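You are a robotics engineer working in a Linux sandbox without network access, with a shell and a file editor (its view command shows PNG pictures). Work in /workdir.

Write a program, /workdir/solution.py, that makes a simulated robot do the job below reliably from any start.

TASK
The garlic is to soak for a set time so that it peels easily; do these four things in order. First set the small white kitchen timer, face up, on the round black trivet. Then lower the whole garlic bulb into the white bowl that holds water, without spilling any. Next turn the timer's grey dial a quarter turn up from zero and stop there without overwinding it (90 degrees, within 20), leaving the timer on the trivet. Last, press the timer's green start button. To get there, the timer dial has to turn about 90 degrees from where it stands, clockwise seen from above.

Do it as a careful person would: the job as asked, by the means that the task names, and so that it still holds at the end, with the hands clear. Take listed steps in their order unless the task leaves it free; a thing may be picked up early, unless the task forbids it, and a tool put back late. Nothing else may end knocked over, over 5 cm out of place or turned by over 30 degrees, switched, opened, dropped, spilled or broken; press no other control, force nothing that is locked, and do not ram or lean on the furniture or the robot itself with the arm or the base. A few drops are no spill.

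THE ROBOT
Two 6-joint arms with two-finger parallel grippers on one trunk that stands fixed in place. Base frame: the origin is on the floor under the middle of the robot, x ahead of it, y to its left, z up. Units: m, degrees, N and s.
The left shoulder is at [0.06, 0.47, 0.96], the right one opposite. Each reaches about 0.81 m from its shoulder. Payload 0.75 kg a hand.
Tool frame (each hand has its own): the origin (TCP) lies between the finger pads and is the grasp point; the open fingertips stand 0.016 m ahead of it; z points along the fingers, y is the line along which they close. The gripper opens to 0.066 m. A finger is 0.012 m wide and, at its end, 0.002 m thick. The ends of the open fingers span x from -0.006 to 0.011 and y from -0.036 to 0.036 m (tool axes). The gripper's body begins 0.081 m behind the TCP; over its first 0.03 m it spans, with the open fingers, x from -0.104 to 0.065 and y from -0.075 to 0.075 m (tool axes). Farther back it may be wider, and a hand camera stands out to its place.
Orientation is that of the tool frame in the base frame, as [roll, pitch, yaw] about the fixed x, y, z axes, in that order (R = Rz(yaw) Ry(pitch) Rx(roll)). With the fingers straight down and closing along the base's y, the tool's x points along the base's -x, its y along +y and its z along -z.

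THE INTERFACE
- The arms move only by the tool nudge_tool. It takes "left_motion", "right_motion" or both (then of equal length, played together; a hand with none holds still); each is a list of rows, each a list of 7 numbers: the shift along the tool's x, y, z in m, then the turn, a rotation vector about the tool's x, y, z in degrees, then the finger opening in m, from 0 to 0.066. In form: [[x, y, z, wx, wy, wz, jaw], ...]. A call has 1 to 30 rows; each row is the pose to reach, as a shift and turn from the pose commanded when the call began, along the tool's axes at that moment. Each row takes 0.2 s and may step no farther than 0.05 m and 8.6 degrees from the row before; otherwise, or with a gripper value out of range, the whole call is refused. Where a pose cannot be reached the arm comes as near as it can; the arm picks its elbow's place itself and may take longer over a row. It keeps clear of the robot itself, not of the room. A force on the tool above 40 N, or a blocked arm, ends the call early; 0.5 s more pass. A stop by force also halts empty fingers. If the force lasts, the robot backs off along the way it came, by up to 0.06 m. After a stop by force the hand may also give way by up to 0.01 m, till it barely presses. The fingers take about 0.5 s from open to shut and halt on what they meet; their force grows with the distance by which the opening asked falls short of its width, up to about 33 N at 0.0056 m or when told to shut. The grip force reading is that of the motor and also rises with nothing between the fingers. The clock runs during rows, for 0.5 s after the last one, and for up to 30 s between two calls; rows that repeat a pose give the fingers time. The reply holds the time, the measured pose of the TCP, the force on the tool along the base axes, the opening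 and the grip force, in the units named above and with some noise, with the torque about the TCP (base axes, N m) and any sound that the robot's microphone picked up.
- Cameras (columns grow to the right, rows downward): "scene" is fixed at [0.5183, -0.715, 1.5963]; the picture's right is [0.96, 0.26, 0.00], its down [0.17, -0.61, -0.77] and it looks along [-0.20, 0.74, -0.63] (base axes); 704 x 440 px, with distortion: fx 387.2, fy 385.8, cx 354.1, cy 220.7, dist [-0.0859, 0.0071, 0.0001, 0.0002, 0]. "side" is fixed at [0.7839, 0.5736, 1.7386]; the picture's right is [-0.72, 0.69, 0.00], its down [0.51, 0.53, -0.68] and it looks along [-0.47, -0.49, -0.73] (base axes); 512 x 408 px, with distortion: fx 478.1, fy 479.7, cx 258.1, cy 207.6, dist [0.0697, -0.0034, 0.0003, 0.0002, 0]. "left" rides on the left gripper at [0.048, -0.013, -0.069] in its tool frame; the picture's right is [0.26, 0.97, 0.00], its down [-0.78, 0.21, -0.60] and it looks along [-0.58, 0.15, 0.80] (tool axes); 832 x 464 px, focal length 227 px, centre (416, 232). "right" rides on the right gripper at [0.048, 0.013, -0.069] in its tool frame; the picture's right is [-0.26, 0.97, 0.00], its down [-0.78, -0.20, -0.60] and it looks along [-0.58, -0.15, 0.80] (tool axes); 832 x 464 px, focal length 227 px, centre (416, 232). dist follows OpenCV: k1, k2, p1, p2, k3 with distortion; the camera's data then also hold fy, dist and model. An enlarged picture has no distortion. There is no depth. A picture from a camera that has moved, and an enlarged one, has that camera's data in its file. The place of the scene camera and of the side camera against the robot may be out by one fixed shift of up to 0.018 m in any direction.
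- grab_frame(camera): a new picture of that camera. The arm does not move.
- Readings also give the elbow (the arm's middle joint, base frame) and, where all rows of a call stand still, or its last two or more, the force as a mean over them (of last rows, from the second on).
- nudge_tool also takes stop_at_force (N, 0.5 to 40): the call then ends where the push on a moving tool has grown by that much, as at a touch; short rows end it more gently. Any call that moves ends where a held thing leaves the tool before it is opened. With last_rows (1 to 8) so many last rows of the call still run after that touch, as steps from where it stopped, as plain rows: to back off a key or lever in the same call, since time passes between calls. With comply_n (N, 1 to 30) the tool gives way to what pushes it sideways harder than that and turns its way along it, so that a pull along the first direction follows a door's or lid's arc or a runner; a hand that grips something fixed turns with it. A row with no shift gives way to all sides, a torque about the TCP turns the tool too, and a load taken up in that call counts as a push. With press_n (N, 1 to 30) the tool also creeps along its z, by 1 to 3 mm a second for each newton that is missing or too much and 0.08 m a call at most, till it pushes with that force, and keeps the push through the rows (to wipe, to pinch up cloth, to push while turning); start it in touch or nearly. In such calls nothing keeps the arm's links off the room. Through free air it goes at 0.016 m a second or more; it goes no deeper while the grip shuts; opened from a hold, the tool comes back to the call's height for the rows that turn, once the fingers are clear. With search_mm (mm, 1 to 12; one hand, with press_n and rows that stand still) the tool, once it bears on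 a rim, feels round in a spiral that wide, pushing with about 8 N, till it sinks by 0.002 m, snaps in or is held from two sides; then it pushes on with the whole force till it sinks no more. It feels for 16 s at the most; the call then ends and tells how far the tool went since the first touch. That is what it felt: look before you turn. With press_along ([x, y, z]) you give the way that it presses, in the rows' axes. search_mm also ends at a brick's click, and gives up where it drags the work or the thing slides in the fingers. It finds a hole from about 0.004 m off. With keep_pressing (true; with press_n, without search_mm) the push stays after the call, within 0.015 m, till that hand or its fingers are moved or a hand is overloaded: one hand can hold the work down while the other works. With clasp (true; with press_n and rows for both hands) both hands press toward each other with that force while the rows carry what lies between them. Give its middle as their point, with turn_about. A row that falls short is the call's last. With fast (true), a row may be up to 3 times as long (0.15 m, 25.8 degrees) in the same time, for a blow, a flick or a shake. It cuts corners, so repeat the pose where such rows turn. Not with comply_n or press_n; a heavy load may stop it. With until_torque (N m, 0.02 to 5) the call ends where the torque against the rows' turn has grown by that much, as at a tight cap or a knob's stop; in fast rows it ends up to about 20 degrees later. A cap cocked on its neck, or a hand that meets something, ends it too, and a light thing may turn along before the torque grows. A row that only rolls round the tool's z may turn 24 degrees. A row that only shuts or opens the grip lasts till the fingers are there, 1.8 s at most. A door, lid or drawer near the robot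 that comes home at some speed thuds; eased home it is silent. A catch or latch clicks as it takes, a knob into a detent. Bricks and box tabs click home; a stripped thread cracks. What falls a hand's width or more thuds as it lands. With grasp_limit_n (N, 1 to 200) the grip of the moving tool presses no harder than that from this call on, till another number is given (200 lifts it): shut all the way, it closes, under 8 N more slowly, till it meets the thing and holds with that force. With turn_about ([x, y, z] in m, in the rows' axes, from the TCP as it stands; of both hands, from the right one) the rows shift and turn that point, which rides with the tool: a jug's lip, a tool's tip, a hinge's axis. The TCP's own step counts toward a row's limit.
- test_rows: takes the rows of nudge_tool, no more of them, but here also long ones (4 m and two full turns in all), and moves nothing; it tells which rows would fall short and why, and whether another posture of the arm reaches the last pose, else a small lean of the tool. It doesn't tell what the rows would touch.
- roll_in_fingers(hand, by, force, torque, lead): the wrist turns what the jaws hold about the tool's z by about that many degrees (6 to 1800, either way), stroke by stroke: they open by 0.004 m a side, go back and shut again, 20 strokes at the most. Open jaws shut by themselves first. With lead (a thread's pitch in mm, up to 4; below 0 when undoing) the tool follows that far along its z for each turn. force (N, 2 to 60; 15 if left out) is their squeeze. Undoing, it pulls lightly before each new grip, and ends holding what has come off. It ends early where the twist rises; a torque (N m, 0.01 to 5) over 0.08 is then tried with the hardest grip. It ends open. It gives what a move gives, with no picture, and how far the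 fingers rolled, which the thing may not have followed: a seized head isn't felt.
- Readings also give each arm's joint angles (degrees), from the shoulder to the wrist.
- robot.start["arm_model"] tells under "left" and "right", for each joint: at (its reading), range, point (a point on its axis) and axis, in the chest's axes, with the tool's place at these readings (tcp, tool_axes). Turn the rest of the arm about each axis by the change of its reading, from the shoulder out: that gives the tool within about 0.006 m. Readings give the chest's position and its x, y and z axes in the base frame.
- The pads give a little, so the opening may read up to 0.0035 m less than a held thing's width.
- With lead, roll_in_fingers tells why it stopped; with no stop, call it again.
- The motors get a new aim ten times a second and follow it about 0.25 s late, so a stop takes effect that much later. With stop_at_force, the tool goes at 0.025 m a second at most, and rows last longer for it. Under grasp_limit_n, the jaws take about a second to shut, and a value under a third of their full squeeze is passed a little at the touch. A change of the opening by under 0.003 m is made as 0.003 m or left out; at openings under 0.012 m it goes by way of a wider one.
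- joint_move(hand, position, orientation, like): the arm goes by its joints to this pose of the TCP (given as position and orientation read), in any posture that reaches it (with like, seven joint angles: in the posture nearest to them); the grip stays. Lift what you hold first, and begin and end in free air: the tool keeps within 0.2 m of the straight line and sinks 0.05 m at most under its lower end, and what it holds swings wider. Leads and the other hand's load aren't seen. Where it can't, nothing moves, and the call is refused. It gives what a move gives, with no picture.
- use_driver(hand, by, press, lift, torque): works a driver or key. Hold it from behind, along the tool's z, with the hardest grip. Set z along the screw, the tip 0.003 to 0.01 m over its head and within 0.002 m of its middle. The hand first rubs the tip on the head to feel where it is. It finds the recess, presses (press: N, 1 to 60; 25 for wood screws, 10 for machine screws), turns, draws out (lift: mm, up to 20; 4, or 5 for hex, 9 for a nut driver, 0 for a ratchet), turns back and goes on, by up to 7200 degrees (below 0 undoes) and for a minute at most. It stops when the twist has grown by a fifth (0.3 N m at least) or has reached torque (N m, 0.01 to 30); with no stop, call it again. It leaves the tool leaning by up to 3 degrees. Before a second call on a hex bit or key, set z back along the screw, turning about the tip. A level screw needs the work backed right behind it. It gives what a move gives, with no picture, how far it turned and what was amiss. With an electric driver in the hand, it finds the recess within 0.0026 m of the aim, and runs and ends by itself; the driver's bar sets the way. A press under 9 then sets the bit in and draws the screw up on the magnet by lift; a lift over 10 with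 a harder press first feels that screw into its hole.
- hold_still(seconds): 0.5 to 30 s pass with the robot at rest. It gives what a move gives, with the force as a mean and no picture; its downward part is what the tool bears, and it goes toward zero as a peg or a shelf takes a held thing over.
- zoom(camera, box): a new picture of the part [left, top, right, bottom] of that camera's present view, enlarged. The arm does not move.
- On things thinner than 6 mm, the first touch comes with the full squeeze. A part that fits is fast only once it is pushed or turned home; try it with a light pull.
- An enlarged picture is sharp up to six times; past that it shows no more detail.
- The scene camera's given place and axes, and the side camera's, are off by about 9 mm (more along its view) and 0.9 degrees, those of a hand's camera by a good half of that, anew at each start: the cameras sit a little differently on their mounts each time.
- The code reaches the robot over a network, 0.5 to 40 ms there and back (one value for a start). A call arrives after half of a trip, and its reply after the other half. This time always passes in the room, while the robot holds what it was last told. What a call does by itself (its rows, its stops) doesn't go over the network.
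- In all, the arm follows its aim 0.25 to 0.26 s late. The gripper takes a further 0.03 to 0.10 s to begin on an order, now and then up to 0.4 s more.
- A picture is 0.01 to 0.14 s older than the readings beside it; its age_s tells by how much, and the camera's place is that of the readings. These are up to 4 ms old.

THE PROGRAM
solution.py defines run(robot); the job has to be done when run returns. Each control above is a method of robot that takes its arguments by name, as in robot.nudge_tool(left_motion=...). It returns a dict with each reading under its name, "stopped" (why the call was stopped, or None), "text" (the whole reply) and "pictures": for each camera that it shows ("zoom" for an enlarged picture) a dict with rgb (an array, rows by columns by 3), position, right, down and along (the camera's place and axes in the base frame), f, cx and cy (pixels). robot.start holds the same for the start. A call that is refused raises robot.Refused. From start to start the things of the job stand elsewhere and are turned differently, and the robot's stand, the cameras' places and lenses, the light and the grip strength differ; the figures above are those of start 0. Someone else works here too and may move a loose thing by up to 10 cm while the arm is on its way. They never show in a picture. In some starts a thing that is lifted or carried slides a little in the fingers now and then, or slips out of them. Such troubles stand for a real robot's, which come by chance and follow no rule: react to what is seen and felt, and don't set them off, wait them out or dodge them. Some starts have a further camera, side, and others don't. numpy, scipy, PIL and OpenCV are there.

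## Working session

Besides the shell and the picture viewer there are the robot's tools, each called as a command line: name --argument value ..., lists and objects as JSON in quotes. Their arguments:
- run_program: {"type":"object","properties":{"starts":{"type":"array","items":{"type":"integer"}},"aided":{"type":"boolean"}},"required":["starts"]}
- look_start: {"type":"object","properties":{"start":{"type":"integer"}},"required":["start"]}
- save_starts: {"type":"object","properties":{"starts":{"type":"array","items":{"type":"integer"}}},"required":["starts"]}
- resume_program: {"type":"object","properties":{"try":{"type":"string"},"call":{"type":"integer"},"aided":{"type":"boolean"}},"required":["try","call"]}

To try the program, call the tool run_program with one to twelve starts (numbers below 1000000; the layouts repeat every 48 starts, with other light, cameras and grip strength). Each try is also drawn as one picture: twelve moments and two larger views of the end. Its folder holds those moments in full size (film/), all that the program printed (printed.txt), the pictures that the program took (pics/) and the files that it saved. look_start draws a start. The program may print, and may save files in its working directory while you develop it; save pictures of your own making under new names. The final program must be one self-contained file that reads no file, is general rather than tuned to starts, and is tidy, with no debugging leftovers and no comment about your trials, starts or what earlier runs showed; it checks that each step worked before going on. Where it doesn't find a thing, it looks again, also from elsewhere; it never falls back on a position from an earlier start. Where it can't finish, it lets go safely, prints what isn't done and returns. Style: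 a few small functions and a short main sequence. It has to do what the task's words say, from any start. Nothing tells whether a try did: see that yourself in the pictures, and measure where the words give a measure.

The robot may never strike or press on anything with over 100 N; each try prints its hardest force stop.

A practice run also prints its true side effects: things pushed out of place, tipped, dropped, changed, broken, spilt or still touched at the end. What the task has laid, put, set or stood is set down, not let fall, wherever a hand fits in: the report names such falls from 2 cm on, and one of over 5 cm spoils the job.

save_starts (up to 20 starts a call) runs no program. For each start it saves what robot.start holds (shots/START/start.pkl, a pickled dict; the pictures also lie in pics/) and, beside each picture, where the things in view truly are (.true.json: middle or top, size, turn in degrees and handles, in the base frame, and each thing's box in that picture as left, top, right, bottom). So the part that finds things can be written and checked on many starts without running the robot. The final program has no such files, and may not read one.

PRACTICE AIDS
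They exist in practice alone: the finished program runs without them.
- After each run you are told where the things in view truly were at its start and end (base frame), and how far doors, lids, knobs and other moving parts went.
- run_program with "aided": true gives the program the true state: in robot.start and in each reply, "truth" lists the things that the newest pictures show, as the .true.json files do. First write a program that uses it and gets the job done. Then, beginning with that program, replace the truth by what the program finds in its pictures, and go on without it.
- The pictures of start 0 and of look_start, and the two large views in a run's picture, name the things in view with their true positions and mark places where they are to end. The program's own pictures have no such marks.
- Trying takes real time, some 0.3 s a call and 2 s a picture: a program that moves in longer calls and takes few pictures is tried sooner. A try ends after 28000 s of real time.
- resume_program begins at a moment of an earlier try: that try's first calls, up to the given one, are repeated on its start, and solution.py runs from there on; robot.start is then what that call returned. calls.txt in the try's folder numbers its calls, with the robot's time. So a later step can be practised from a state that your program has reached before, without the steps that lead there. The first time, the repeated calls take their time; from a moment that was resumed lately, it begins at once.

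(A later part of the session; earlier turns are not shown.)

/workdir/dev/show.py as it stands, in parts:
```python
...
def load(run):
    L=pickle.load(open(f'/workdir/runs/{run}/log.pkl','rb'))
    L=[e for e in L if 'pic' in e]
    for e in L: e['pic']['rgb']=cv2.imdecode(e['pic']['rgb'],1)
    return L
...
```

```bash
cd /workdir && cat src/d_steps.py && cat src/y_fault.py && cat dev/build.py
```

```text
# ---------------------------------------------------------------- the four steps

RIDGE_WIDTHS = (0.0065, 0.03)  # taken by its sides, or by its ends
QUARTER_TURN = 90
HOLD_DOWN = 9  # newtons on the dial while it is wound
CENTRED, STILL_ON = 0.032, 0.05  # how far off the trivet's middle the timer may be when set down, and later on
OVER_RIM = 0.018  # how high the garlic is carried over the bowl's rim
PAST_MIDDLE = 0.011  # how far the fingertips reach past the garlic's middle
ATTEMPTS = 8


def ridge_grip(timer, angle, side, lean, along=0):
    """The pose that holds the ridge of a dial wound to this angle, from one of its four sides."""
    height = DISC_TOP + 0.002 + 0.005 * np.sin(np.radians(lean))
    return timer @ level(DIAL, -angle) @ hand_pose((0, 0 if side % 2 else along, height), 90 * (side + 1), lean)


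def take_ridge(kitchen, arm, goal):
    ridge = (kitchen.places["timer"] @ level(DIAL, -kitchen.wound))[:3, 1]
    width = RIDGE_WIDTHS[round(abs(ridge @ goal[:3, 1]))]
    kitchen.approach(arm, "timer", goal, width + 0.016)
    arm.grasp(width, 0.004, force=200)


def winding_plans(arms, timer, angle, shares):
    """Ways to turn the dial by these shares of what it still lacks."""
    for arm, side, lean, share in product(arms, range(4), LEANS, shares):
        start, end = (ridge_grip(timer, a, side, lean) for a in (angle, angle + share * (QUARTER_TURN - angle)))
        yield arm, [start, end, withdrawn(start, STAND_OFF)], 30 * (side % 2) + 100 * (1 - share)


def seats(kitchen):
    """Poses for the timer, each with the cost of winding it there. On a far trivet it sits a little off the middle."""
    trivet = kitchen.places["trivet"][:3, 3]
    for arm, heading in product(kitchen.arms, range(0, 360, 10)):
        inset = np.clip(np.linalg.norm(trivet - arm.shoulder) - 0.6, 0, 0.018)
        seat = level(put(level(trivet, arm.outwards(trivet)), np.array([-inset, 0, TIMER_HEIGHT])), heading)
        plans = winding_plans([arm], seat, kitchen.wound, [1])
        yield seat, min(awkwardness(arm, poses) + cost for _, poses, cost in plans)


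def carrying_plans(kitchen):
    """Ways to take the timer by its ridge and set it on a seat."""
    timer = kitchen.places["timer"]
    for (seat, cost), arm, side, lean in product(seats(kitchen), kitchen.arms, range(4), LEANS):
        pick, place = (ridge_grip(pose, kitchen.wound, side, lean, along=0.008) for pose in (timer, seat))
        lifted = [raised(pose, place[2, 3] + 0.02 - pose[2, 3]) for pose in (pick, place)]
        yield arm, [pick, place, *lifted, withdrawn(pick, STAND_OFF)], cost + 30 * (side % 2)


def read_dial(kitchen):
    """How far the dial is wound, from an enlarged picture."""
    arm = kitchen.locate("timer")
    corners = arm.last_view.pixels(put(kitchen.places["timer"], 1.3 * CASE)).clip(0, arm.last_view.grey.shape[::-1])
    view = arm.view(box=np.r_[corners.min(axis=0), corners.max(axis=0)].astype(int).tolist())
    kitchen.confirm(arm, "timer", 0.01, view)
    angle = dial_angle(view, kitchen.places["timer"])
    if angle is None:
        raise Setback("the dial can't be read")
    return max(angle, 0)


def seated(kitchen, within):
    timer = kitchen.places["timer"]
    return apart(timer, kitchen.places["trivet"]) < within and tilt(timer) < 5


def timer_on_trivet(kitchen, within=CENTRED):
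    kitchen.wound = read_dial(kitchen)
    kitchen.locate("trivet")
    return seated(kitchen, within)


def set_timer(kitchen):
    """Carries the timer by the ridge of its dial, as the case is wider than the fingers open."""
    arm, (pick, place, _, above, _) = kitchen.choose(carrying_plans(kitchen), "timer")
    in_hand = np.linalg.inv(pick) @ kitchen.places["timer"]
    take_ridge(kitchen, arm, pick)
    with arm.lifting(above[2, 3]):
        arm.move(above, pace=0.02)
    kitchen.places["timer"] = place @ in_hand
    arm.lower(place)
    arm.let_go()


def garlic_grip(middle, heading, lean):
    return backed(hand_pose(middle, heading, lean), -PAST_MIDDLE)


def soaking_plans(kitchen):
    """Ways to pick the garlic and hold it over the bowl, so far beyond the middle that the fingers miss the rim."""
    garlic, bowl = kitchen.places["garlic"][:3, 3], kitchen.places["bowl"][:3, 3]
    for arm, swing, lean, last_lean in product(kitchen.arms, SWINGS, LEANS, (18, 24, 30)):
        pick = garlic_grip(garlic, arm.outwards(garlic) + swing, lean)
        offset = np.array([0.0006 * (last_lean - 8), 0, OVER_RIM + GARLIC_MIDDLE - COUNTER])
        above = garlic_grip(put(level(bowl, arm.outwards(bowl)), offset), arm.outwards(bowl), last_lean)
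        lifted = raised(pick, above[2, 3] - pick[2, 3])
        yield arm, [pick, above, lifted, withdrawn(pick, STAND_OFF)], abs(lean - 18)


def garlic_in_bowl(kitchen):
    """Whether the garlic has gone from the counter and shows in the water."""
    arm = kitchen.locate("bowl")
    return "garlic" not in kitchen.places and holds_garlic(arm.last_view, kitchen.places["bowl"])


def soak_garlic(kitchen):
    kitchen.locate("garlic")
    arm, (pick, above, *_) = kitchen.choose(soaking_plans(kitchen), "garlic")
    on_bowl = np.linalg.inv(kitchen.places["bowl"]) @ above
    kitchen.approach(arm, "garlic", pick, OPEN)
    arm.grasp(0.051, 0.012, force=18)
    with arm.lifting(above[2, 3]):
        arm.move(above, pace=0.018)
        bulb = put(backed(arm.pose, PAST_MIDDLE), 1.25 * BULB)
        kitchen.confirm(arm, "bowl", 0.025, arm.view(hidden=[bulb]))
        above = kitchen.places["bowl"] @ on_bowl
        arm.settle(raised(above, -0.012), pace=0.01, within=0.004)
    del kitchen.places["garlic"]
    arm.lower(raised(above, -OVER_RIM - BOWL_DEPTH))
    arm.let_go()


def dial_wound(kitchen):
    return timer_on_trivet(kitchen, STILL_ON) and abs(kitchen.wound - QUARTER_TURN) < 9


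def wind_dial(kitchen):
    """Turns the ridge while pressing down, so that the timer doesn't turn with it."""
    if not seated(kitchen, STILL_ON):
        return set_timer(kitchen)
    plans = winding_plans(kitchen.arms, kitchen.places["timer"], kitchen.wound, (1, 0.75, 0.5, 0.25))
    arm, (start, end, _) = kitchen.choose(plans, "timer")
    take_ridge(kitchen, arm, start)
    end = arm.pose @ np.linalg.inv(start) @ end
    arm.move(raised(arm.pose, -0.001), pace=0.0004, push=HOLD_DOWN)
    arm.move(end, pace=0.015, push=HOLD_DOWN)
    arm.let_go()


def pressing_plans(kitchen):
    """Poses just over the button; a hand that leans back over the dial would touch its ridge."""
    button, dial = put(kitchen.places["timer"], np.array([BUTTON, DIAL]))
    for arm, swing, lean in product(kitchen.arms, SWINGS, LEANS):
        heading = arm.outwards(button) + swing
        pose = hand_pose(button + (0.005 + 0.004 * np.sin(np.radians(lean))) * UP, heading, lean)
        over_dial = lean > 8 and abs(wrap(heading - bearing(button - dial))) < 70
        yield arm, [pose, withdrawn(pose, STAND_OFF)], 100 * over_dial


def started(kitchen):
    return kitchen.started


def press_start(kitchen):
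    """Presses the button harder and harder, and once more after its click, so that it is right down."""
    if not dial_wound(kitchen):
        return wind_dial(kitchen)
    arm, (above, _) = kitchen.choose(pressing_plans(kitchen))
    arm.clicked = False
    try:
        kitchen.approach(arm, "timer", above, 0)
        above = arm.pose
        for push in (1, 3, 5, 8, 11, 14, 17, 20, 23):
            last = arm.clicked
            arm.move(raised(above, -0.0075 - 0.0004 * push), pace=0.004, push=push)
            if last:
                break
    finally:
        kitchen.started = arm.clicked
    arm.let_go()


STEPS = [("set the timer on the trivet", timer_on_trivet, set_timer),
         ("lower the garlic into the water", garlic_in_bowl, soak_garlic),
         ("wind the dial a quarter turn", dial_wound, wind_dial),
         ("press the start button", started, press_start)]


def complete(kitchen, is_done, action):
    """Repeats an action until it is seen to have worked."""
    kitchen.shunned = []
    for attempts_left in range(ATTEMPTS, -1, -1):
        with kitchen.attempt():
            if is_done(kitchen):
                return True
            if attempts_left:
                action(kitchen)
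    return False


def survey(kitchen):
    """Calibrates the hands, levels a wrist by the bowl's rim, and looks for what the fixed cameras have missed."""
    for arm in kitchen.arms:
        with kitchen.attempt():
            arm.calibrate()
    for name in ["bowl"] + [name for name in THINGS if name not in kitchen.places]:
        with kitchen.attempt():
            kitchen.locate(name)


def run(robot):
    kitchen = Kitchen(robot)
    survey(kitchen)
    for number, (_, is_done, action) in enumerate(STEPS):
        if not complete(kitchen, is_done, action):
            print("Not done:", "; ".join(name for name, *_ in STEPS[number:]))
            break
    for arm in kitchen.arms:
        with kitchen.attempt():
            arm.park()

_run1 = run
def run(robot):
    robot.start["pictures"].pop("side", None)
    _run1(robot)
import sys,re
parts=['a_seeing','b_arms','c_job','d_steps']
s=''.join(open(f'/workdir/src/{p}.py').read() for p in parts)
if 'clean' in sys.argv: s=re.sub(r'.*DBG.*\n','',s)
if 'fault' in sys.argv: s+=open('/workdir/src/y_fault.py').read()
if 'dev' in sys.argv: s+=open('/workdir/src/z_dev.py').read()
open(sys.argv[1],'w').write(s)
```

```bash
cd /workdir && ls runs/021_start52 runs/021_start52/film runs/021_start52/pics | head -120 && cat runs/021_start52/printed.txt | cut -c1-220 | sed -n 1,200p
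```

```text
runs/021_start52:
calls.txt
film
film.png
log.pkl
pics
printed.txt
solution.py
trace.txt

runs/021_start52/film:
00_0s.png
01_13s.png
02_24s.png
03_36s.png
04_49s.png
05_62s.png
06_82s.png
07_93s.png
08_105s.png
09_124s.png
10_142s.png
11_156s.png

runs/021_start52/pics:
000_left.json
000_left.png
000_right.json
000_right.png
000_scene.json
000_scene.png
000_side.json
000_side.png
002_left.json
002_left.png
006_right.json
006_right.png
010_left.json
010_left.png
014_right.json
014_right.png
016_right.json
016_right.png
017_zoom.json
017_zoom.png
020_right.json
020_right.png
023_right.json
023_right.png
025_right.json
025_right.png
029_right.json
029_right.png
046_right.json
046_right.png
047_zoom.json
047_zoom.png
049_right.json
049_right.png
053_left.json
053_left.png
055_left.json
055_left.png
057_left.json
057_left.png
060_left.json
060_left.png
072_left.json
072_left.png
087_left.json
087_left.png
091_right.json
091_right.png
092_zoom.json
092_zoom.png
094_right.json
094_right.png
096_right.json
096_right.png
098_right.json
098_right.png
103_right.json
103_right.png
115_right.json
115_right.png
116_zoom.json
116_zoom.png
118_right.json
118_right.png
120_right.json
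120_right.png
121_zoom.json
121_zoom.png
123_right.json
123_right.png
125_right.json
125_right.png
127_right.json
127_right.png
135_right.json
135_right.png
```

```bash
cd /workdir && cat src/a_seeing.py && cat src/z_dev.py
```

```text
"""Sets the timer on the trivet, soaks the garlic, winds the dial a quarter turn and presses start.

The fixed cameras tell roughly where things are. The hand cameras, calibrated on the fingers, guide
the hands by fitting models of the things to their outlines. Lengths in m, angles in degrees.
"""
from contextlib import contextmanager, suppress
from itertools import product

import cv2
import numpy as np
from scipy.ndimage import maximum_filter, uniform_filter
from scipy.optimize import least_squares
from scipy.spatial.transform import Rotation


class Setback(Exception):
    """An attempt at a step has gone wrong."""


# ---------------------------------------------------------------- geometry

UP = np.array([0.0, 0.0, 1.0])


def frame(place=(0, 0, 0), turn=np.eye(3)):
    pose = np.eye(4)
    pose[:3, :3], pose[:3, 3] = turn, place
    return pose


def euler(order, *angles):
    return Rotation.from_euler(order, angles, degrees=True).as_matrix().reshape(3, 3)


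def level(place, heading=0):
    return frame(place, euler("Z", heading))


def put(pose, points):
    return points @ pose[:3, :3].T + pose[:3, 3]


def bearing(vector):
    return np.degrees(np.arctan2(vector[..., 1], vector[..., 0]))


def wrap(angle):
    return (angle + 180) % 360 - 180


def tilt(pose):
    return np.degrees(np.arccos(min(pose[2, 2], 1)))


def apart(a, b):
    """Horizontal distance between two poses."""
    return np.linalg.norm(a[:2, 3] - b[:2, 3])


def rings(profile, centre=(0, 0), count=24):
    """Points round an upright axis, one ring for each (radius, height) of the profile."""
    a = np.arange(count) * 2 * np.pi / count
    return np.vstack([np.c_[centre[0] + r * np.cos(a), centre[1] + r * np.sin(a), np.full(count, z)]
                      for r, z in profile])


def grid(xs, ys, z):
    return np.stack(np.broadcast_arrays(xs[:, None], ys[None, :], z), axis=-1)


# ---------------------------------------------------------------- the things
# A model is a list of convex parts: (points, picture channel, +1 if brighter inside, edge samples).

COUNTER = 0.92
WORK_AREA = np.array([[0.2, -0.6], [0.84, 0.7]])
TRIVET_TOP, TRIVET_RADIUS, BAR_PITCH = COUNTER + 0.018, 0.09, 0.0205
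BOWL_RIM, BOWL_RADIUS, BOWL_DEPTH = COUNTER + 0.068, 0.075, 0.057
BOWL = [(rings([(BOWL_RADIUS - 0.1 * d - 6.5 * d * d, -d) for d in np.arange(6) / 100], count=48), "grey", 1, 96)]
WATER, BOWL_WALL, AROUND_BOWL = (rings([ring], count=60) for ring in ((0.044, -0.028), (0.068, -0.004), (0.095, 0)))
GARLIC_MIDDLE, GARLIC_RADIUS = COUNTER + 0.02, 0.0273
BULB = rings([(GARLIC_RADIUS * np.cos(a), 0.0215 * np.sin(a)) for a in np.linspace(-1.4, 1.4, 11)])
GARLIC = [(BULB, "grey", 1, 60)]

# The timer's frame lies in the middle of its face, with y towards the display, where the dial points at zero.
TIMER_HEIGHT = 0.022
DIAL, DISC_RADIUS, DISC_TOP, MARK_TOP = np.array([-0.014, -0.018, 0]), 0.0159, 0.0046, 0.0166
BUTTON, BUTTON_RADIUS = np.array([0.021, -0.02, 0.0046]), 0.0075
DISPLAY = grid(np.array([-0.0258, 0.0258]), np.array([0.0152, 0.0369]), 0).reshape(-1, 3)
CORNER = [(0.001, 0), (0.0046, -0.0016), (0.0062, -0.0054), (0.0062, -0.0166), (0.0046, -0.0204)]
CASE = np.vstack([rings(CORNER, corner, count=12) for corner in product((-0.0313, 0.0313), (-0.0388, 0.0388))])
TIMER = [(CASE, "grey", 1, 120),
         (rings([(BUTTON_RADIUS, 0), (BUTTON_RADIUS, BUTTON[2])], BUTTON), "green", 1, 24),
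         (rings([(DISC_RADIUS, 0), (DISC_RADIUS, DISC_TOP)], DIAL), "grey", -1, 40),
         (DISPLAY, "green", 1, 40)]

# A finger, from its tip back, as cross-sections: z, and the spans in x and y. The hand's frame lies between the tips.
FINGER = [(0, (-0.0049, 0.005), (-0.0001, 0.0016)), (-0.028, (-0.0147, 0.0104), (0.0026, 0.0143)),
          (-0.061, (-0.03, 0.02), (0.003, 0.034)), (-0.096, (-0.064, 0.02), (0, 0.075))]
TIP = frame((0.0036, 0, 0.016))


def fingers(gap, sections=FINGER):
    return [np.array([(x, side * (gap / 2 + y), z) for z, xs, ys in sections for x in xs for y in ys])
            for side in (-1, 1)]


# ---------------------------------------------------------------- seeing

def photo(robot, camera, box=None):
    if box:
        return robot.zoom(camera=camera, box=box)["pictures"]["zoom"]
    return robot.grab_frame(camera=camera)["pictures"][camera]


def camera_pose(picture):
    return frame(picture["position"], np.transpose([picture[axis] for axis in ("right", "down", "along")]))


class View:
    """A picture with its camera. What the hand itself hides is blanked out."""

    def __init__(self, picture, camera=None, hidden=()):
        self.camera = camera_pose(picture) if camera is None else camera
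        self.eye = self.camera[:3, 3]
        self.focal = np.array([picture["f"], picture.get("fy", picture["f"])])
        self.centre = np.array([picture["cx"], picture["cy"]]) - 0.5
        self.k1, self.k2 = picture.get("dist", (0, 0))[:2]
        blank = np.zeros(picture["rgb"].shape[:2], np.uint8)
        for points in hidden:
            cv2.fillConvexPoly(blank, cv2.convexHull(np.int32(self.pixels(points))), 1)
        self.rgb = np.where(cv2.dilate(blank, np.ones((7, 7)))[..., None], np.nan, np.float32(picture["rgb"]))
        self.grey = self.rgb.mean(axis=2)
        self.log = 40 * np.log(self.grey + 10)
        self.green = self.rgb[..., 1] - self.rgb[..., ::2].mean(axis=2)

    def stretch(self, flat):
        r2 = np.minimum((flat ** 2).sum(axis=-1, keepdims=True), 2)
        return 1 + self.k1 * r2 + self.k2 * r2 ** 2

    def pixels(self, points):
        local = (points - self.eye) @ self.camera[:3, :3]
        flat = local[..., :2] / np.maximum(local[..., 2:], 0.005)
        return flat * self.stretch(flat) * self.focal + self.centre

    def at_height(self, pixel, z):
        flat = seen = (pixel - self.centre) / self.focal
        for _ in range(4):
            flat = seen / self.stretch(flat)
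        ray = self.camera[:3, :3] @ np.append(flat, 1)
        return self.eye + ray * (z - self.eye[2]) / min(ray[2], -1e-3)

    def scale(self, point):
        """Pixels to the metre at a point."""
        return self.focal[0] / max((point - self.eye) @ self.camera[:3, 2], 0.03)

    def shade(self, points, image=None):
        return sample(self.log if image is None else image, self.pixels(points))


def sample(image, pixels):
    flat = np.float32(pixels).reshape(len(pixels), -1, 2)
    values = cv2.remap(image, flat, None, cv2.INTER_LINEAR, borderValue=(np.nan,) * 3)
    return values.reshape(pixels.shape[:-1] + image.shape[2:])


def outline(view, points, pose, count):
    """Evenly spaced model points on a convex part's silhouette, and their outward normals in the picture."""
    pixels = view.pixels(put(pose, points))
    hull = cv2.convexHull(np.float32(pixels), returnPoints=False)[:, 0]
    hull = np.append(hull, hull[0])
    sides = np.diff(pixels[hull], axis=0)
    run = np.append(0, np.cumsum(np.linalg.norm(sides, axis=1) + 1e-9))
    spots = (np.arange(count) + 0.5) * run[-1] / count
    normals = sides @ [[0, -1], [1, 0]] / np.diff(run)[:, None]
    return (np.transpose([np.interp(spots, run, axis) for axis in points[hull].T]),
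            normals[np.searchsorted(run, spots) - 1])


def edges(view, part, pose, reach):
    """A part's visible outline points, their normals, the edges found within reach, and which of these are clear."""
    points, channel, sign, count = part
    points, normals = outline(view, points, pose, count)
    pixels = view.pixels(put(pose, points))
    steps = np.arange(-reach - 1, reach + 1.01, 0.5)
    across = pixels[:, None] + steps[:, None] * normals[:, None]
    along = (normals @ [[0, 1], [-1, 0]])[:, None]
    profile = sign * np.mean([sample(getattr(view, channel), across + k * along) for k in (-1, 0, 1)], axis=0)
    drop, steps = profile[:, :-4] - profile[:, 4:], steps[2:-2]
    seen = np.isfinite(drop[:, len(steps) // 2])
    drop = np.nan_to_num(drop)
    best = np.argmax(drop * (1 - 0.4 * (steps / reach) ** 2), axis=1)
    peak = drop[np.arange(count), best]
    weight = np.maximum(drop - 0.6 * peak[:, None], 0) * (abs(steps - steps[best, None]) <= 2) + 1e-9
    found = pixels + normals * (weight @ steps / weight.sum(axis=1))[:, None]
    clear = peak > max(1.5, 0.2 * np.percentile(peak, 85))
    return points[seen], normals[seen], found[seen], clear[seen]


def fit(view, model, guess, slack, search, tolerance):
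    """Moves a model onto the picture's edges. Gives its pose, and for each part the shares seen and matched."""
    def moved(change):
        return guess @ frame(change[:3], Rotation.from_rotvec(change[3:]).as_matrix())

    def misfit(change, points, normals, found):
        return ((view.pixels(put(moved(change), points)) - found) * normals).sum(axis=1)

    scale, change, prior = view.scale(guess[:3, 3]), np.zeros(6), 1 / np.square(slack)
    for reach in np.maximum(np.geomspace(search, tolerance, 8) * scale, 2):
        parts = [edges(view, part, moved(change), reach) for part in model]
        *match, clear = map(np.concatenate, zip(*parts))
        for _ in range(3):
            error = misfit(change, *match)
            slope = np.array([misfit(change + 1e-5 * unit, *match) - error for unit in np.eye(6)]) / 1e-5
            weighted = slope * clear / ((reach / 4) ** 2 + error ** 2)
            change -= np.linalg.solve(weighted @ slope.T + np.diag(prior), weighted @ error + prior * change)
    hits = [(abs(misfit(change, *match)) < reach / 2) & clear for *match, clear in parts]
    seen = np.array([len(hit) / part[3] for hit, part in zip(hits, model)])
    return moved(change), seen, np.array([hit.sum() / max(len(hit), 1) for hit in hits])


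def search_area(near, z, step, margin=0):
    low, high = WORK_AREA if near is None else (near[:2, 3] - 0.14, near[:2, 3] + 0.14)
    return grid(*[np.arange(low[axis] - margin, high[axis] + margin, step) for axis in (0, 1)], z)


def timer_guesses(view):
    """For each green spot of the button's size, the timer pose that best explains what surrounds it."""
    spots = grid(np.arange(-0.052, 0.053, 0.004), np.arange(-0.06, 0.061, 0.004), 0).reshape(-1, 3)
    white = (abs(spots[:, :2]) < (0.0375, 0.045)).all(axis=1) & (np.linalg.norm(spots - DIAL, axis=1) > DISC_RADIUS)
    turns = [level((0, 0, 0), heading) @ frame(-BUTTON) for heading in range(0, 360, 6)]
    around = np.array([put(turn, spots) for turn in turns])
    green = view.rgb[..., 1] - view.rgb[..., ::2].max(axis=2) > 0.1 * view.grey + 4
    _, _, stats, middles = cv2.connectedComponentsWithStats(np.uint8(green))
    for area, middle in zip(stats[1:, 4], middles[1:]):
        for base in (COUNTER, TRIVET_TOP):
            button = view.at_height(middle, base + TIMER_HEIGHT + BUTTON[2])
            if 0.25 < area / (np.pi * (BUTTON_RADIUS * view.scale(button)) ** 2) < 3:
                shades = np.ma.masked_invalid(view.shade(button + around))
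                shades -= shades.mean(axis=1, keepdims=True)
                likeness = ((shades * white).sum(axis=1) / (shades.std(axis=1) + 1)).filled(0) / white.sum()
                if likeness.max() > 0.4:
                    yield frame(button) @ turns[likeness.argmax()]


def find_timer(view, near=None):
    best, best_score = None, 0
    for guess in [*timer_guesses(view)] + ([] if near is None else [near]):
        pose, seen, matched = fit(view, TIMER, guess, [0.015] * 3 + [0.08] * 3, 0.012, 0.0012)
        score = seen * matched @ [3, 1, 1, 1]
        if score > best_score and seen[0] > 0.25 and matched[0] > 0.6 and matched[1:].sum() > 1.3:
            best, best_score = pose, score
    return best


def dial_angle(view, timer):
    """How far clockwise from zero the white mark on the dial's ridge points; None if it can't be made out."""
    angles = np.arange(-30, 300)
    strips = grid(np.array([-0.0016, 0, 0.0016]), np.arange(0.005, 0.0135, 0.001), MARK_TOP)
    left, mark, right = view.shade(np.array([put(timer @ level(DIAL, -a), strips) for a in angles])).swapaxes(0, 1)
    contrast = np.nan_to_num(np.median(mark - np.maximum(left, right), axis=1))
    best = angles[contrast.argmax()]
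    weight = np.maximum(contrast - contrast.max() / 2, 0) * (abs(angles - best) < 15)
    return weight @ angles / weight.sum() if contrast.max() > 7 else None


def trivet_matches(view, area):
    """Matches the ring and its bars, at every turn, to this area as seen from above. Gives scores and places."""
    top = view.shade(area)
    seen = np.float32(top < np.nanmedian(top) + 32)
    fine, coarse = (cv2.GaussianBlur(np.nan_to_num(top) * seen, (0, 0), s) / (cv2.GaussianBlur(seen, (0, 0), s) + 1e-6)
                    for s in (0.8, 4))
    detail = np.tanh((fine - coarse) / 4) * seen
    spots = grid(*[np.arange(-0.1, 0.101, 0.002)] * 2, 0)
    radius = np.linalg.norm(spots, axis=2)
    rim = np.cos((radius - 0.0865) * 2 * np.pi / BAR_PITCH) * (abs(radius - 0.0865) < BAR_PITCH / 2)
    for angle in np.radians(np.arange(0, 180, 4)):
        bars = np.cos(spots @ (np.cos(angle), np.sin(angle), 0) * 2 * np.pi / BAR_PITCH) * (radius < 0.078)
        template = np.float32(bars + 1.5 * rim)
        score = cv2.matchTemplate(detail, template, cv2.TM_CCORR) / abs(template).sum()
        yield score.max(), area[50:, 50:][np.unravel_index(score.argmax(), score.shape)]


def find_trivet(view, near=None):
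    heights = TRIVET_TOP + (np.zeros(1) if near is None else np.arange(-0.009, 0.01, 0.003))
    matches = (match for z in heights for match in trivet_matches(view, search_area(near, z, 0.002, margin=0.1)))
    score, place = max(matches, key=lambda match: match[0])
    DBG.append(score)
    return frame((*place[:2], TRIVET_TOP)) if score > 0.2 else None


def round_guesses(view, near, z, radius, flat):
    """The likeliest places for a white ball, or a flat white disc, of this radius over the dark counter."""
    area = search_area(near, z, 0.005)
    facing = UP if flat else view.eye - area
    u = np.cross(facing, (1, 0, 0))
    u, v = (w / np.linalg.norm(w, axis=-1, keepdims=True) for w in (u, np.cross(facing, u)))
    score = 0
    for angle in np.arange(20) * np.pi / 10:
        out = np.cos(angle) * u + np.sin(angle) * v
        step = view.shade(area + (radius - 0.007) * out) - view.shade(area + (radius + 0.008) * out)
        score = score + np.nan_to_num(np.tanh(step / 15)) / 20
    steep = np.linalg.norm(view.eye - area, axis=2) < 2.4 * (view.eye[2] - z)
    peaks = (score == maximum_filter(score, 9)) & (score > 0.2) & steep
    return ([] if near is None else [near]) + [frame(place) for place in area[peaks][np.argsort(-score[peaks])[:5]]]


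def find_garlic(view, near=None):
    """The middle of a bulb that stands upright, or else of one that has tipped over."""
    for tip, guess in product((0.001, 0.5), round_guesses(view, near, GARLIC_MIDDLE, GARLIC_RADIUS, flat=False)):
        pose, seen, matched = fit(view, GARLIC, guess, [0.01, 0.01, 0.002, tip, tip, 0.001], 0.012, 0.004)
        DBG.append((seen[0], matched[0]))
        if seen > 0.7 and matched > (0.68 if guess is near else 0.85):
            return frame(pose[:3, 3])
    return None


def tint(view, pose, points):
    """How much more blue than red the picture is at these points of a thing."""
    colour = view.shade(put(pose, points), view.rgb) + 1
    return (colour[..., 2] - colour[..., 0]) / colour.mean(axis=-1)


def find_bowl(view, near=None):
    """The bowl with water: a white rim on the dark counter, and no warmer colour inside it than on its wall."""
    for guess in round_guesses(view, near, BOWL_RIM, BOWL_RADIUS, flat=True):
        pose, seen, matched = fit(view, BOWL, guess, [0.01, 0.01, 0.004] + [0.03] * 3, 0.015, 0.003)
        DBG.append((seen[0], matched[0]))
        if seen > (0.6 if near is None else 0.2) and matched > 0.78 and abs(pose[2, 3] - BOWL_RIM) < 0.04:
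            contrast = np.nanmedian(view.shade(put(pose, BOWL_WALL)) - view.shade(put(pose, AROUND_BOWL)))
            blueness = np.nanpercentile(tint(view, pose, WATER), 70) - np.nanmedian(tint(view, pose, BOWL_WALL))
            if contrast > 15 and blueness > (0.004 if near is None else -0.02):
                return pose
    return None


def holds_garlic(view, bowl):
    """Whether there is a patch of the garlic's warm colour in the water. Overexposed blue doesn't count as warm."""
    spots = grid(*[np.arange(-0.044, 0.045, 0.004)] * 2, -0.022)
    warmth = np.nan_to_num(np.nanmedian(tint(view, bowl, WATER)) - tint(view, bowl, spots))
    patches = uniform_filter(warmth * (view.shade(put(bowl, spots), view.rgb)[..., 2] < 248), 5)
    DBG.append(patches[np.linalg.norm(spots[..., :2], axis=2) < 0.033].max())
    return patches[np.linalg.norm(spots[..., :2], axis=2) < 0.033].max() > 0.045


def find_fingers(view, hand, gap):
    """Where the hand appears to be, going by its dark fingertips against a light background."""
    model = [(points, "log", -1, 60) for points in fingers(gap, FINGER[:2])]
    points, normals = map(np.vstack, zip(*[outline(view, part[0], hand, 40) for part in model]))
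    steps = np.arange(-0.021, 0.0211, 0.0015)
    shifts = np.reshape([grid(steps, steps, z) for z in steps], (-1, 1, 3))
    pixels = view.pixels(put(hand, points + shifts))
    contrast = sample(view.log, pixels + 3 * normals) - sample(view.log, pixels - 3 * normals)
    guess = hand @ frame(shifts[np.nansum(np.tanh(contrast / 20), axis=1).argmax(), 0])
    pose, _, matched = fit(view, model, guess, [0.005] * 6, 0.0025, 0.0006)
    DBG.append(matched)
    return pose if matched.min() > 0.53 else None


# ================= dev tail
import pickle, traceback, warnings, re
np.set_printoptions(precision=1, suppress=True, linewidth=200)
DBG, LOG, TRUTH = [], [], {}
NAMES = {"timer": "kitchen timer", "trivet": "trivet", "garlic": "garlic bulb", "bowl": "cereal bowl"}
class Spy:
    def __init__(s, robot):
        s.robot, s.start, s.n = robot, robot.start, 0
        s.note(robot.start)
    def note(s, r):
        for t in r.get("truth") or []: TRUTH[t["name"]] = t
    def __getattr__(s, k):
        f = getattr(s.robot, k)
        if k == "Refused": return f
        def call(**kw):
            r = f(**kw); s.n += 1; s.note(r); s.last = r
            extra = [l for l in r["text"].split("\n") if re.search("sound|hear|click|beep|thud|microph|stopp|short|reach", l)]
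            if extra or r["stopped"]: print("   !!", s.n, (r["stopped"] or "")[:75], [l[:60] for l in extra if not l.startswith("stopped")])
            return r
        return call
_move, _look, _grip, _view, _dial, _run, _choose, _spot = Arm.move, Kitchen.look, Arm.grip, Arm.view, dial_angle, run, Kitchen.choose, Kitchen.spot
def desc(arm, p):
    h, l, r = Rotation.from_matrix(p[:3, :3] @ DOWN).as_euler("ZYX", degrees=True)
    return f"{(p[:3,3]*1000).round().astype(int)} sw{wrap(h-arm.outwards(p[:3,3])):.0f} ln{-l:.0f}"
def move(s, goal, *a, **k):
    try: _move(s, goal, *a, **k)
    finally:
        print(f"{s.robot.n:3d} {s.side[0]} move {desc(s, goal)} err {(s.pose-goal)[:3,3]*1000} {np.linalg.norm(gap_between(s.pose, goal)[1]):.1f} F {np.array(s.reply[s.side+'_contact_force']).round()} gap {s.gap*1000:.1f} s{np.linalg.norm(s.wrist(s.read)):.3f}", k.get("push", ""))
        LOG.append(dict(n=s.robot.n, side=s.side, cmd=s.joints(s.command @ TIP), way=s.way, q=s.joints(s.read), qd=s.joints(s.as_read(goal)), push=k.get("push", 0), r={a: b for a, b in s.reply.items() if a.startswith(s.side)}))
def grip(s, jaw, **k):
    _grip(s, jaw, **k); print(f"{s.robot.n:3d} {s.side[0]} grip {jaw*1000:.0f} -> {s.gap*1000:.1f} {s.reply[s.side+'_finger_force']}N")
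def terr(k, name):
    p, t = k.places[name], TRUTH.get(NAMES[name])
    out = f"{(p[:3,3]*1000).round().astype(int)} tilt {tilt(p):.1f}"
    if name == "timer": out += f" yaw {bearing(p[:3,0]):.0f}"
    if t: out += f" true-err {(p[:2,3]-t['centre'][:2])*1000}" + (f" {wrap(bearing(p[:3,0])-t['yaw']):.1f}" if name == "timer" else "")
    return out
def look(k, arm, name, *a, **kw):
    DBG.clear(); off = _look(k, arm, name, *a, **kw)
    print(f"{k.robot.n:3d} {arm.side[0]} look {name} off {off*1000:.1f} {terr(k, name)}", f"wr {arm.wrist_error}" if name in ("timer", "bowl") else "", np.round(np.float64(DBG), 2).tolist()[:3])
    LOG[-1].update(name=name, off=off, place=k.places[name]); return off
def spot(k, view, name):
    ok = _spot(k, view, name); print("spot", name, ok and terr(k, name)); return ok
def view(s, *a, **k):
    v = _view(s, *a, **k); pic = dict(list(s.robot.last["pictures"].values())[0])
    pic["rgb"] = cv2.imencode(".png", pic["rgb"])[1]
    LOG.append(dict(n=s.robot.n, side=s.side, pic=pic, camera=v.camera, pose=s.pose, gap=s.gap, truth=dict(TRUTH), places=dict(KITCHEN[0].places))); return v
def dial_angle(v, t):
    a = _dial(v, t); print("    dial", a if a is None else round(a, 1), {k: x for k, x in TRUTH.get("timer dial", {}).items() if k in ("now", "yaw")}); return a
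_holds = holds_garlic
def holds_garlic(v, b):
    DBG.clear(); r = _holds(v, b); print("    holds", r, np.round(DBG, 3).tolist()); return r
KITCHEN = []
_init = Kitchen.__init__
def init(k, robot): KITCHEN.append(k); _init(k, robot)
Arm.move, Kitchen.look, Arm.grip, Arm.view, Kitchen.spot, Kitchen.__init__ = move, look, grip, view, spot, init
import sys, io
def run(robot):
    out, sys.stdout = sys.stdout, open("trace.txt", "w")
    try: _run(Spy(robot))
    except Exception: print(traceback.format_exc())
    sys.stdout.close(); sys.stdout = out
    print("\n".join(l.rstrip()[:110] for l in open("trace.txt") if re.match("Setback|Not|Trace|\\w*Error", l))[:700])
    pickle.dump(LOG, open("log.pkl", "wb"))
```

```bash
cd /workdir && sed -n '/ 5[0-9] /,/ 9[0-9] /p' runs/021_start52/trace.txt | cut -c1-200 | head -70; sed -n 68,90p runs/021_start52/calls.txt | cut -c1-200
```

```text
 50 l grip 66 -> 66.0 0.0N
 51 l move [651  86 937] sw0 ln52 err [0.1 2.3 0.9] 0.1 F [-19.  11.   1.] gap 66.0 s0.549 
 52 l move [653  84 931] sw0 ln52 err [1.7 1.9 0.6] 0.5 F [-18.  13.   1.] gap 66.0 s0.551 
 53 l move [653  84 931] sw0 ln52 err [ 0.3 -2.2  2.1] 0.5 F [ 0. -1.  5.] gap 66.0 s0.551 
 54 l move [653  84 931] sw0 ln52 err [-1.7  1.2 -4.8] 0.5 F [ 4. -2.  3.] gap 66.0 s0.549 
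 55 l move [653  84 931] sw0 ln52 err [-2.1  0.9 -3.2] 1.2 F [-16.  10.   0.] gap 66.0 s0.551 
 56 l grip 0 -> 54.5 15.9N
 57 l move [ 652   86 1017] sw-0 ln51 err [-0.3 -2.2 -3.7] 0.5 F [ 2. -2. -9.] gap 54.5 s0.574 
 58 l move [ 516  316 1017] sw0 ln18 err [-0.3 -2.   5.5] 0.7 F [19. -7.  2.] gap 54.5 s0.497 
 59 l look bowl off 1.5 [508 318 989] tilt 0.1 true-err [ 0.6 -0.2] wr [ 0.7 -0.3  0.2] [[0.33, 1.0]]
 60 l move [ 516  315 1004] sw0 ln18 err [ 3.4 -0.2  3.6] 0.9 F [ 1. -0.  6.] gap 54.5 s0.491 
 61 l move [ 516  315 1004] sw0 ln18 err [-0.6  0.7 -1.9] 0.2 F [ 0. -0.  4.] gap 54.1 s0.488 
 62 l move [516 315 953] sw0 ln18 err [-0.3 -0.5  2.5] 0.5 F [2. 0. 6.] gap 54.5 s0.464 
 63 l move [516 315 943] sw0 ln18 err [-0.9 -0.1 -1.9] 0.6 F [-4.  3.  6.] gap 54.5 s0.461 2
 64 l move [516 315 939] sw0 ln18 err [-0.5  0.3 -1.9] 0.4 F [-3.  2.  7.] gap 54.1 s0.459 2
 65 l move [516 315 935] sw0 ln18 err [-0.3  0.8 -1. ] 0.5 F [-4. -0.  8.] gap 53.5 s0.458 2
 66 l move [516 315 931] sw0 ln18 err [ 1.   1.  -1.2] 0.3 F [-3.  1.  9.] gap 52.8 s0.457 2
 67 l move [517 316 930] sw0 ln18 err [-0.  -0.   0.1] 0.1 F [-3. -1.  7.] gap 52.8 s0.457 0
 68 l grip 66 -> 64.0 0.0N
 69 l move [ 506  319 1005] sw0 ln18 err [-0.8  1.1 -4.1] 0.8 F [ 3. -1. -7.] gap 65.7 s0.480 
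 70 l move [ 470  331 1128] sw0 ln16 err [-2.4  0.3  5.9] 0.4 F [-3.  1. -9.] gap 65.7 s0.535 
 71 l look bowl off 2.5 [508 320 990] tilt 0.1 true-err [0.1 1.3] wr [ 0.7 -0.3  0.2] [[1.0, 1.0]]
    holds True [0.12099999934434891]
 72 l move [ 300  470 1180] sw0 ln-0 err [ 3.6 -0.7 -2.8] 0.6 F [13. -1.  9.] gap 65.7 s0.499 
 73 r move [ 472 -201 1078] sw0 ln20 err [0.3 1.4 5.7] 0.6 F [-15. -12. -10.] gap 65.7 s0.540 
 74 r look timer off 0.1 [ 510 -177  958] tilt 0.3 yaw -30 true-err [ 1.6 -3.7] -0.9 wr [ 0.9 -1.9 -2.2] []
 75 r look timer off 0.3 [ 510 -176  957] tilt 0.1 yaw -30 true-err [ 1.8 -3.5] -0.8 wr [ 1.  -1.9 -2.3] []
    dial 1.5 {'now': 0.2}
 76 r move [ 462 -206 1088] sw0 ln20 err [-0.5  0.1  0.6] 0.4 F [17. 12.  7.] gap 65.7 s0.536 
 77 r look trivet off 0.0 [ 508 -176  938] tilt 0.0 true-err [ 3. -3.]  [0.53]
 78 r move [ 484 -192 1024] sw26 ln16 err [-3.7  0.8 -2.2] 0.5 F [-18. -10.  -8.] gap 65.7 s0.538 
 79 r look timer off 1.0 [ 509 -176  958] tilt 0.5 yaw -29 true-err [ 0.7 -2.9] -0.2 wr [ 1.3 -2.1 -2.9] []
 80 r move [ 486 -187  990] sw26 ln16 err [ 2.1 -0.4  1. ] 0.5 F [4. 3. 8.] gap 65.7 s0.528 
 81 r look timer off 0.3 [ 509 -176  957] tilt 0.1 yaw -30 true-err [ 0.5 -3.2] -1.0 wr [ 1.1 -2.2 -2.1] []
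 82 r grip 22 -> 22.1 0.0N
 83 r move [ 487 -186  972] sw25 ln16 err [0.3 0.6 0.6] 0.4 F [5. 2. 6.] gap 22.1 s0.521 
 84 r move [ 487 -185  965] sw25 ln16 err [-0.8 -0.1 -0.2] 0.2 F [5. 2. 8.] gap 22.1 s0.518 
 85 r look timer off 0.1 [ 508 -176  957] tilt 0.5 yaw -30 true-err [ 0.5 -3.4] -1.2 wr [ 0.9 -2.2 -1.7] []
 86 r grip 0 -> 5.9 33.0N
 87 r move [ 486 -184  964] sw25 ln16 err [-0.2 -0.1  0.8] 0.4 F [ 5.  1. 23.] gap 5.9 s0.518 9
 89 r move [ 486 -184  965] sw-64 ln16 err [-2.9 -1.9 -0.2] 0.8 F [-17. -15.   8.] gap 6.6 s0.541 9
 90 r move [ 483 -186  965] sw-63 ln15 err [0.1 1.2 3.3] 0.5 F [-16. -15.  -6.] gap 6.3 s0.544 0
68 95.4 s nudge_tool
69 97.5 s nudge_tool
70 99.5 s nudge_tool
71 99.6 s grab_frame
72 101.8 s nudge_tool
73 105.3 s nudge_tool
74 105.3 s grab_frame
75 105.5 s zoom
76 106.6 s nudge_tool
77 106.6 s grab_frame
78 108.8 s nudge_tool
79 108.8 s grab_frame
80 110.1 s nudge_tool
81 110.1 s grab_frame
82 112.0 s nudge_tool
83 113.3 s nudge_tool
84 114.5 s nudge_tool
85 114.5 s grab_frame
86 115.9 s nudge_tool
87 117.2 s nudge_tool
88 123.7 s nudge_tool
89 124.4 s nudge_tool
90 125.3 s nudge_tool
```

View /workdir/runs/021_start52/film/07_93s.png

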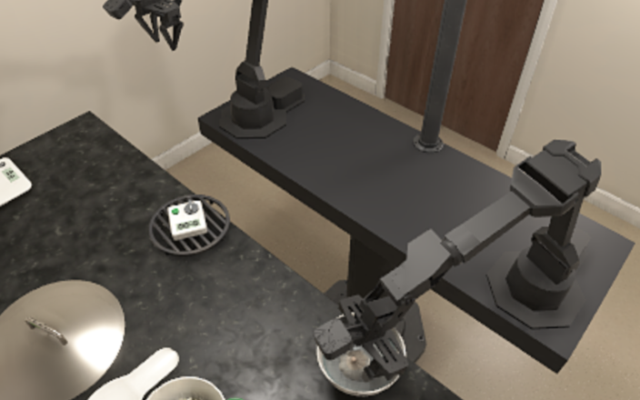

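```bash
cd /workdir && ls shots | head -60 | tr '\n' ' '; python3 - <<'E'
import json,glob
f=sorted(glob.glob('shots/4/pics/*scene*.true.json')+glob.glob('shots/4/*scene*.true.json'))
print(f)
d=json.load(open(f[0]))
for t in (d if isinstance(d,list) else d.get('things',d)):
    print(t)
E
```

```text
0 1 10 11 12 13 14 15 16 17 18 19 2 20 21 22 23 24 25 26 27 28 29 3 30 31 32 33 34 35 4 5 6 7 8 9 ['shots/4/pics/000_scene.true.json']
{'name': 'kitchen timer', 'centre': [0.494, -0.347, 0.931], 'size': [0.075, 0.09, 0.022], 'yaw': -124.0, 'tilt': 0, 'foot_top_z': [0.92, 0.942], 'box': [357, 324, 419, 383]}
{'name': 'trivet', 'centre': [0.505, -0.173, 0.929], 'size': [0.18, 0.18, 0.018], 'yaw': 84.0, 'tilt': 0, 'foot_top_z': [0.92, 0.938], 'box': [364, 253, 450, 321]}
{'name': 'garlic bulb', 'centre': [0.648, 0.087, 0.946], 'size': [0.056, 0.056, 0.051], 'yaw': -173.0, 'tilt': 0, 'foot_top_z': [0.92, 0.971], 'box': [464, 208, 486, 228]}
{'name': 'cereal bowl', 'centre': [0.507, 0.318, 0.954], 'size': [0.15, 0.148, 0.068], 'yaw': -40.0, 'tilt': 0, 'foot_top_z': [0.92, 0.988], 'box': [404, 142, 455, 179]}
{'name': 'timer dial', 'centre': [0.487, -0.325, 0.948], 'handles': [[0.487, -0.325, 0.953]], 'moves': 'turns', 'axis': [0.0, 0.0, -1.0], 'pivot': [0.487, -0.325, 0.942], 'now': 0.0, 'shut_open': [0.0, 300.0], 'box': [378, 328, 395, 346]}
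{'name': 'timer start button', 'centre': [0.466, -0.353, 0.945], 'moves': 'slides', 'axis': [0.0, 0.0, -1.0], 'now': -0.0, 'shut_open': [0.0, 0.002], 'box': [367, 343, 376, 352]}
```

```bash
cd /workdir && python3 - <<'E'
import pickle,glob,numpy as np
for f in sorted(glob.glob('runs/0*/log.pkl')):
    try: L=pickle.load(open(f,'rb'))
    except Exception as e: continue
    T=[l['truth'] for l in L if 'truth' in l and l['truth']]
    if not T: continue
    t=T[-1]
    g,b=t.get('garlic bulb'),t.get('cereal bowl')
    if g and b:
        print(f[5:-8],{k:v for k,v in g.items() if k in('centre','top','size','tilt','yaw')}, np.round((np.array(g['centre'])-b['centre'])*1000), {k:v for k,v in b.items() if k not in ('name','centre','box','size','yaw','picture','camera')})
E
```

```text
Traceback (most recent call last):
  File "<stdin>", line 8, in <module>
AttributeError: 'list' object has no attribute 'get'
```

```bash
cd /workdir && python3 - <<'E'
import pickle,glob,numpy as np
for f in sorted(glob.glob('runs/0*/log.pkl')):
    try: L=pickle.load(open(f,'rb'))
    except Exception as e: continue
    T=[l['truth'] for l in L if isinstance(l,dict) and 'truth' in l and l['truth'] and isinstance(l['truth'],dict)]
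    if not T: continue
    t=T[-1]
    g,b=t.get('garlic bulb'),t.get('cereal bowl')
    if g and b:
        print(f[5:-8],{k:v for k,v in g.items() if k in('centre','foot_top_z','tilt')}, np.round((np.array(g['centre'])-b['centre'])*1000))
E
```

```text
008_start0 {'centre': [0.507, 0.116, 0.946], 'tilt': 0, 'foot_top_z': [0.92, 0.971]} [ -12. -244.   -8.]
009_start0 {'centre': [0.518, 0.354, 0.963], 'tilt': 3, 'foot_top_z': [0.936, 0.991]} [ 0. -5.  9.]
011_start10 {'centre': [0.568, 0.33, 0.964], 'tilt': 3, 'foot_top_z': [0.936, 0.991]} [ 2. -2. 10.]
011_start24 {'centre': [0.323, 0.122, 0.946], 'tilt': 0, 'foot_top_z': [0.92, 0.971]} [ -60. -151.   -8.]
011_start5 {'centre': [0.567, 0.226, 0.964], 'tilt': 3, 'foot_top_z': [0.936, 0.992]} [ 1. -5. 10.]
012_start1 {'centre': [0.459, 0.471, 0.964], 'tilt': 3, 'foot_top_z': [0.936, 0.991]} [ 9. -3. 10.]
012_start10 {'centre': [0.474, 0.148, 0.946], 'tilt': 0, 'foot_top_z': [0.92, 0.971]} [ -92. -184.   -8.]
012_start24 {'centre': [0.39, 0.271, 0.964], 'tilt': 3, 'foot_top_z': [0.936, 0.991]} [ 7. -2. 10.]
012_start5 {'centre': [0.533, 0.014, 0.946], 'tilt': 0, 'foot_top_z': [0.92, 0.971]} [ -33. -217.   -8.]
015_start10 {'centre': [0.578, 0.327, 0.963], 'tilt': 3, 'foot_top_z': [0.936, 0.991]} [12. -5.  9.]
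015_start15 {'centre': [0.4, 0.332, 0.964], 'tilt': 3, 'foot_top_z': [0.936, 0.991]} [ 7. -3. 10.]
015_start17 {'centre': [0.408, 0.539, 0.964], 'tilt': 3, 'foot_top_z': [0.936, 0.991]} [ 8.  3. 10.]
015_start3 {'centre': [0.415, 0.307, 0.964], 'tilt': 3, 'foot_top_z': [0.936, 0.991]} [ 6. -2. 10.]
015_start33 {'centre': [0.465, 0.323, 0.964], 'tilt': 3, 'foot_top_z': [0.936, 0.991]} [ 8. -1. 10.]
015_start4 {'centre': [0.519, 0.313, 0.964], 'tilt': 3, 'foot_top_z': [0.936, 0.991]} [12. -5. 10.]
015_start5 {'centre': [0.58, 0.224, 0.964], 'tilt': 3, 'foot_top_z': [0.936, 0.991]} [14. -7. 10.]
015_start6 {'centre': [0.637, 0.278, 0.963], 'tilt': 3, 'foot_top_z': [0.936, 0.991]} [15. -6.  9.]
016_start11 {'centre': [0.543, 0.304, 0.964], 'tilt': 3, 'foot_top_z': [0.936, 0.991]} [ 8. -4. 10.]
016_start12 {'centre': [0.475, 0.293, 0.964], 'tilt': 3, 'foot_top_z': [0.936, 0.991]} [ 7. -1. 10.]
016_start13 {'centre': [0.427, 0.275, 0.963], 'tilt': 3, 'foot_top_z': [0.936, 0.991]} [ 9. -6.  9.]
016_start2 {'centre': [0.407, 0.419, 0.963], 'tilt': 3, 'foot_top_z': [0.936, 0.991]} [ 8. -2.  9.]
016_start7 {'centre': [0.49, 0.33, 0.964], 'tilt': 3, 'foot_top_z': [0.936, 0.991]} [ 9. -4. 10.]
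016_start8 {'centre': [0.456, 0.297, 0.963], 'tilt': 3, 'foot_top_z': [0.936, 0.991]} [ 7. -1.  9.]
017_start14 {'centre': [0.483, 0.312, 0.963], 'tilt': 3, 'foot_top_z': [0.936, 0.991]} [10. -3.  9.]
017_start16 {'centre': [0.415, 0.352, 0.963], 'tilt': 3, 'foot_top_z': [0.936, 0.991]} [ 8. -4.  9.]
017_start18 {'centre': [0.513, 0.323, 0.963], 'tilt': 3, 'foot_top_z': [0.936, 0.991]} [ 9. -3.  9.]
017_start19 {'centre': [0.514, 0.148, 0.937], 'tilt': 132, 'foot_top_z': [0.892, 0.982]} [  95. -208.  -17.]
018_start19 {'centre': [0.427, 0.334, 0.95], 'tilt': 151, 'foot_top_z': [0.909, 0.991]} [  8. -22.  -4.]
018_start20 {'centre': [0.453, 0.307, 0.963], 'tilt': 3, 'foot_top_z': [0.936, 0.991]} [10. -3.  9.]
018_start21 {'centre': [0.457, 0.362, 0.963], 'tilt': 3, 'foot_top_z': [0.936, 0.991]} [ 7. -2.  9.]
018_start22 {'centre': [0.461, 0.333, 0.963], 'tilt': 3, 'foot_top_z': [0.936, 0.991]} [ 7. -1.  9.]
019_start0 {'centre': [0.525, 0.359, 0.963], 'tilt': 3, 'foot_top_z': [0.936, 0.991]} [ 6. -1.  9.]
019_start23 {'centre': [0.423, 0.251, 0.963], 'tilt': 3, 'foot_top_z': [0.936, 0.991]} [ 8. -2.  9.]
019_start25 {'centre': [0.52, 0.269, 0.964], 'tilt': 3, 'foot_top_z': [0.936, 0.991]} [ 7. -6. 10.]
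019_start26 {'centre': [0.429, 0.319, 0.963], 'tilt': 3, 'foot_top_z': [0.936, 0.991]} [ 6. -4.  9.]
019_start27 {'centre': [0.444, 0.347, 0.963], 'tilt': 3, 'foot_top_z': [0.936, 0.991]} [ 7. -4.  9.]
019_start28 {'centre': [0.506, 0.241, 0.964], 'tilt': 3, 'foot_top_z': [0.936, 0.991]} [ 8. -4. 10.]
019_start29 {'centre': [0.478, 0.249, 0.963], 'tilt': 3, 'foot_top_z': [0.936, 0.991]} [ 6. -3.  9.]
019_start9 {'centre': [0.53, 0.318, 0.963], 'tilt': 3, 'foot_top_z': [0.936, 0.991]} [11. -1.  9.]
020_start30 {'centre': [0.41, 0.327, 0.963], 'tilt': 3, 'foot_top_z': [0.936, 0.991]} [ 6. -3.  9.]
020_start31 {'centre': [0.53, 0.278, 0.964], 'tilt': 3, 'foot_top_z': [0.936, 0.991]} [ 6. -3. 10.]
020_start32 {'centre': [0.552, 0.259, 0.963], 'tilt': 3, 'foot_top_z': [0.936, 0.991]} [11. -3.  9.]
020_start34 {'centre': [0.485, 0.324, 0.963], 'tilt': 3, 'foot_top_z': [0.936, 0.991]} [6. 1. 9.]
020_start35 {'centre': [0.487, 0.227, 0.964], 'tilt': 3, 'foot_top_z': [0.936, 0.991]} [ 7. -4. 10.]
020_start53 {'centre': [0.577, 0.225, 0.964], 'tilt': 3, 'foot_top_z': [0.936, 0.991]} [11. -6. 10.]
020_start58 {'centre': [0.573, 0.326, 0.964], 'tilt': 3, 'foot_top_z': [0.936, 0.991]} [ 7. -5. 10.]
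020_start81 {'centre': [0.464, 0.32, 0.963], 'tilt': 3, 'foot_top_z': [0.936, 0.991]} [ 7. -4.  9.]
021_start52 {'centre': [0.496, 0.311, 0.955], 'tilt': 3, 'foot_top_z': [0.927, 0.982]} [-12.  -8.   1.]
021_start53 {'centre': [0.574, 0.227, 0.963], 'tilt': 3, 'foot_top_z': [0.936, 0.991]} [10. -4.  9.]
021_start54 {'centre': [0.638, 0.292, 0.963], 'tilt': 3, 'foot_top_z': [0.936, 0.991]} [18.  8.  9.]
021_start69 {'centre': [0.457, 0.362, 0.963], 'tilt': 3, 'foot_top_z': [0.936, 0.991]} [ 7. -2.  9.]
021_start73 {'centre': [0.513, 0.276, 0.963], 'tilt': 3, 'foot_top_z': [0.936, 0.991]} [0. 1. 9.]
021_start79 {'centre': [0.533, 0.281, 0.964], 'tilt': 3, 'foot_top_z': [0.936, 0.991]} [ 9.  0. 10.]
```

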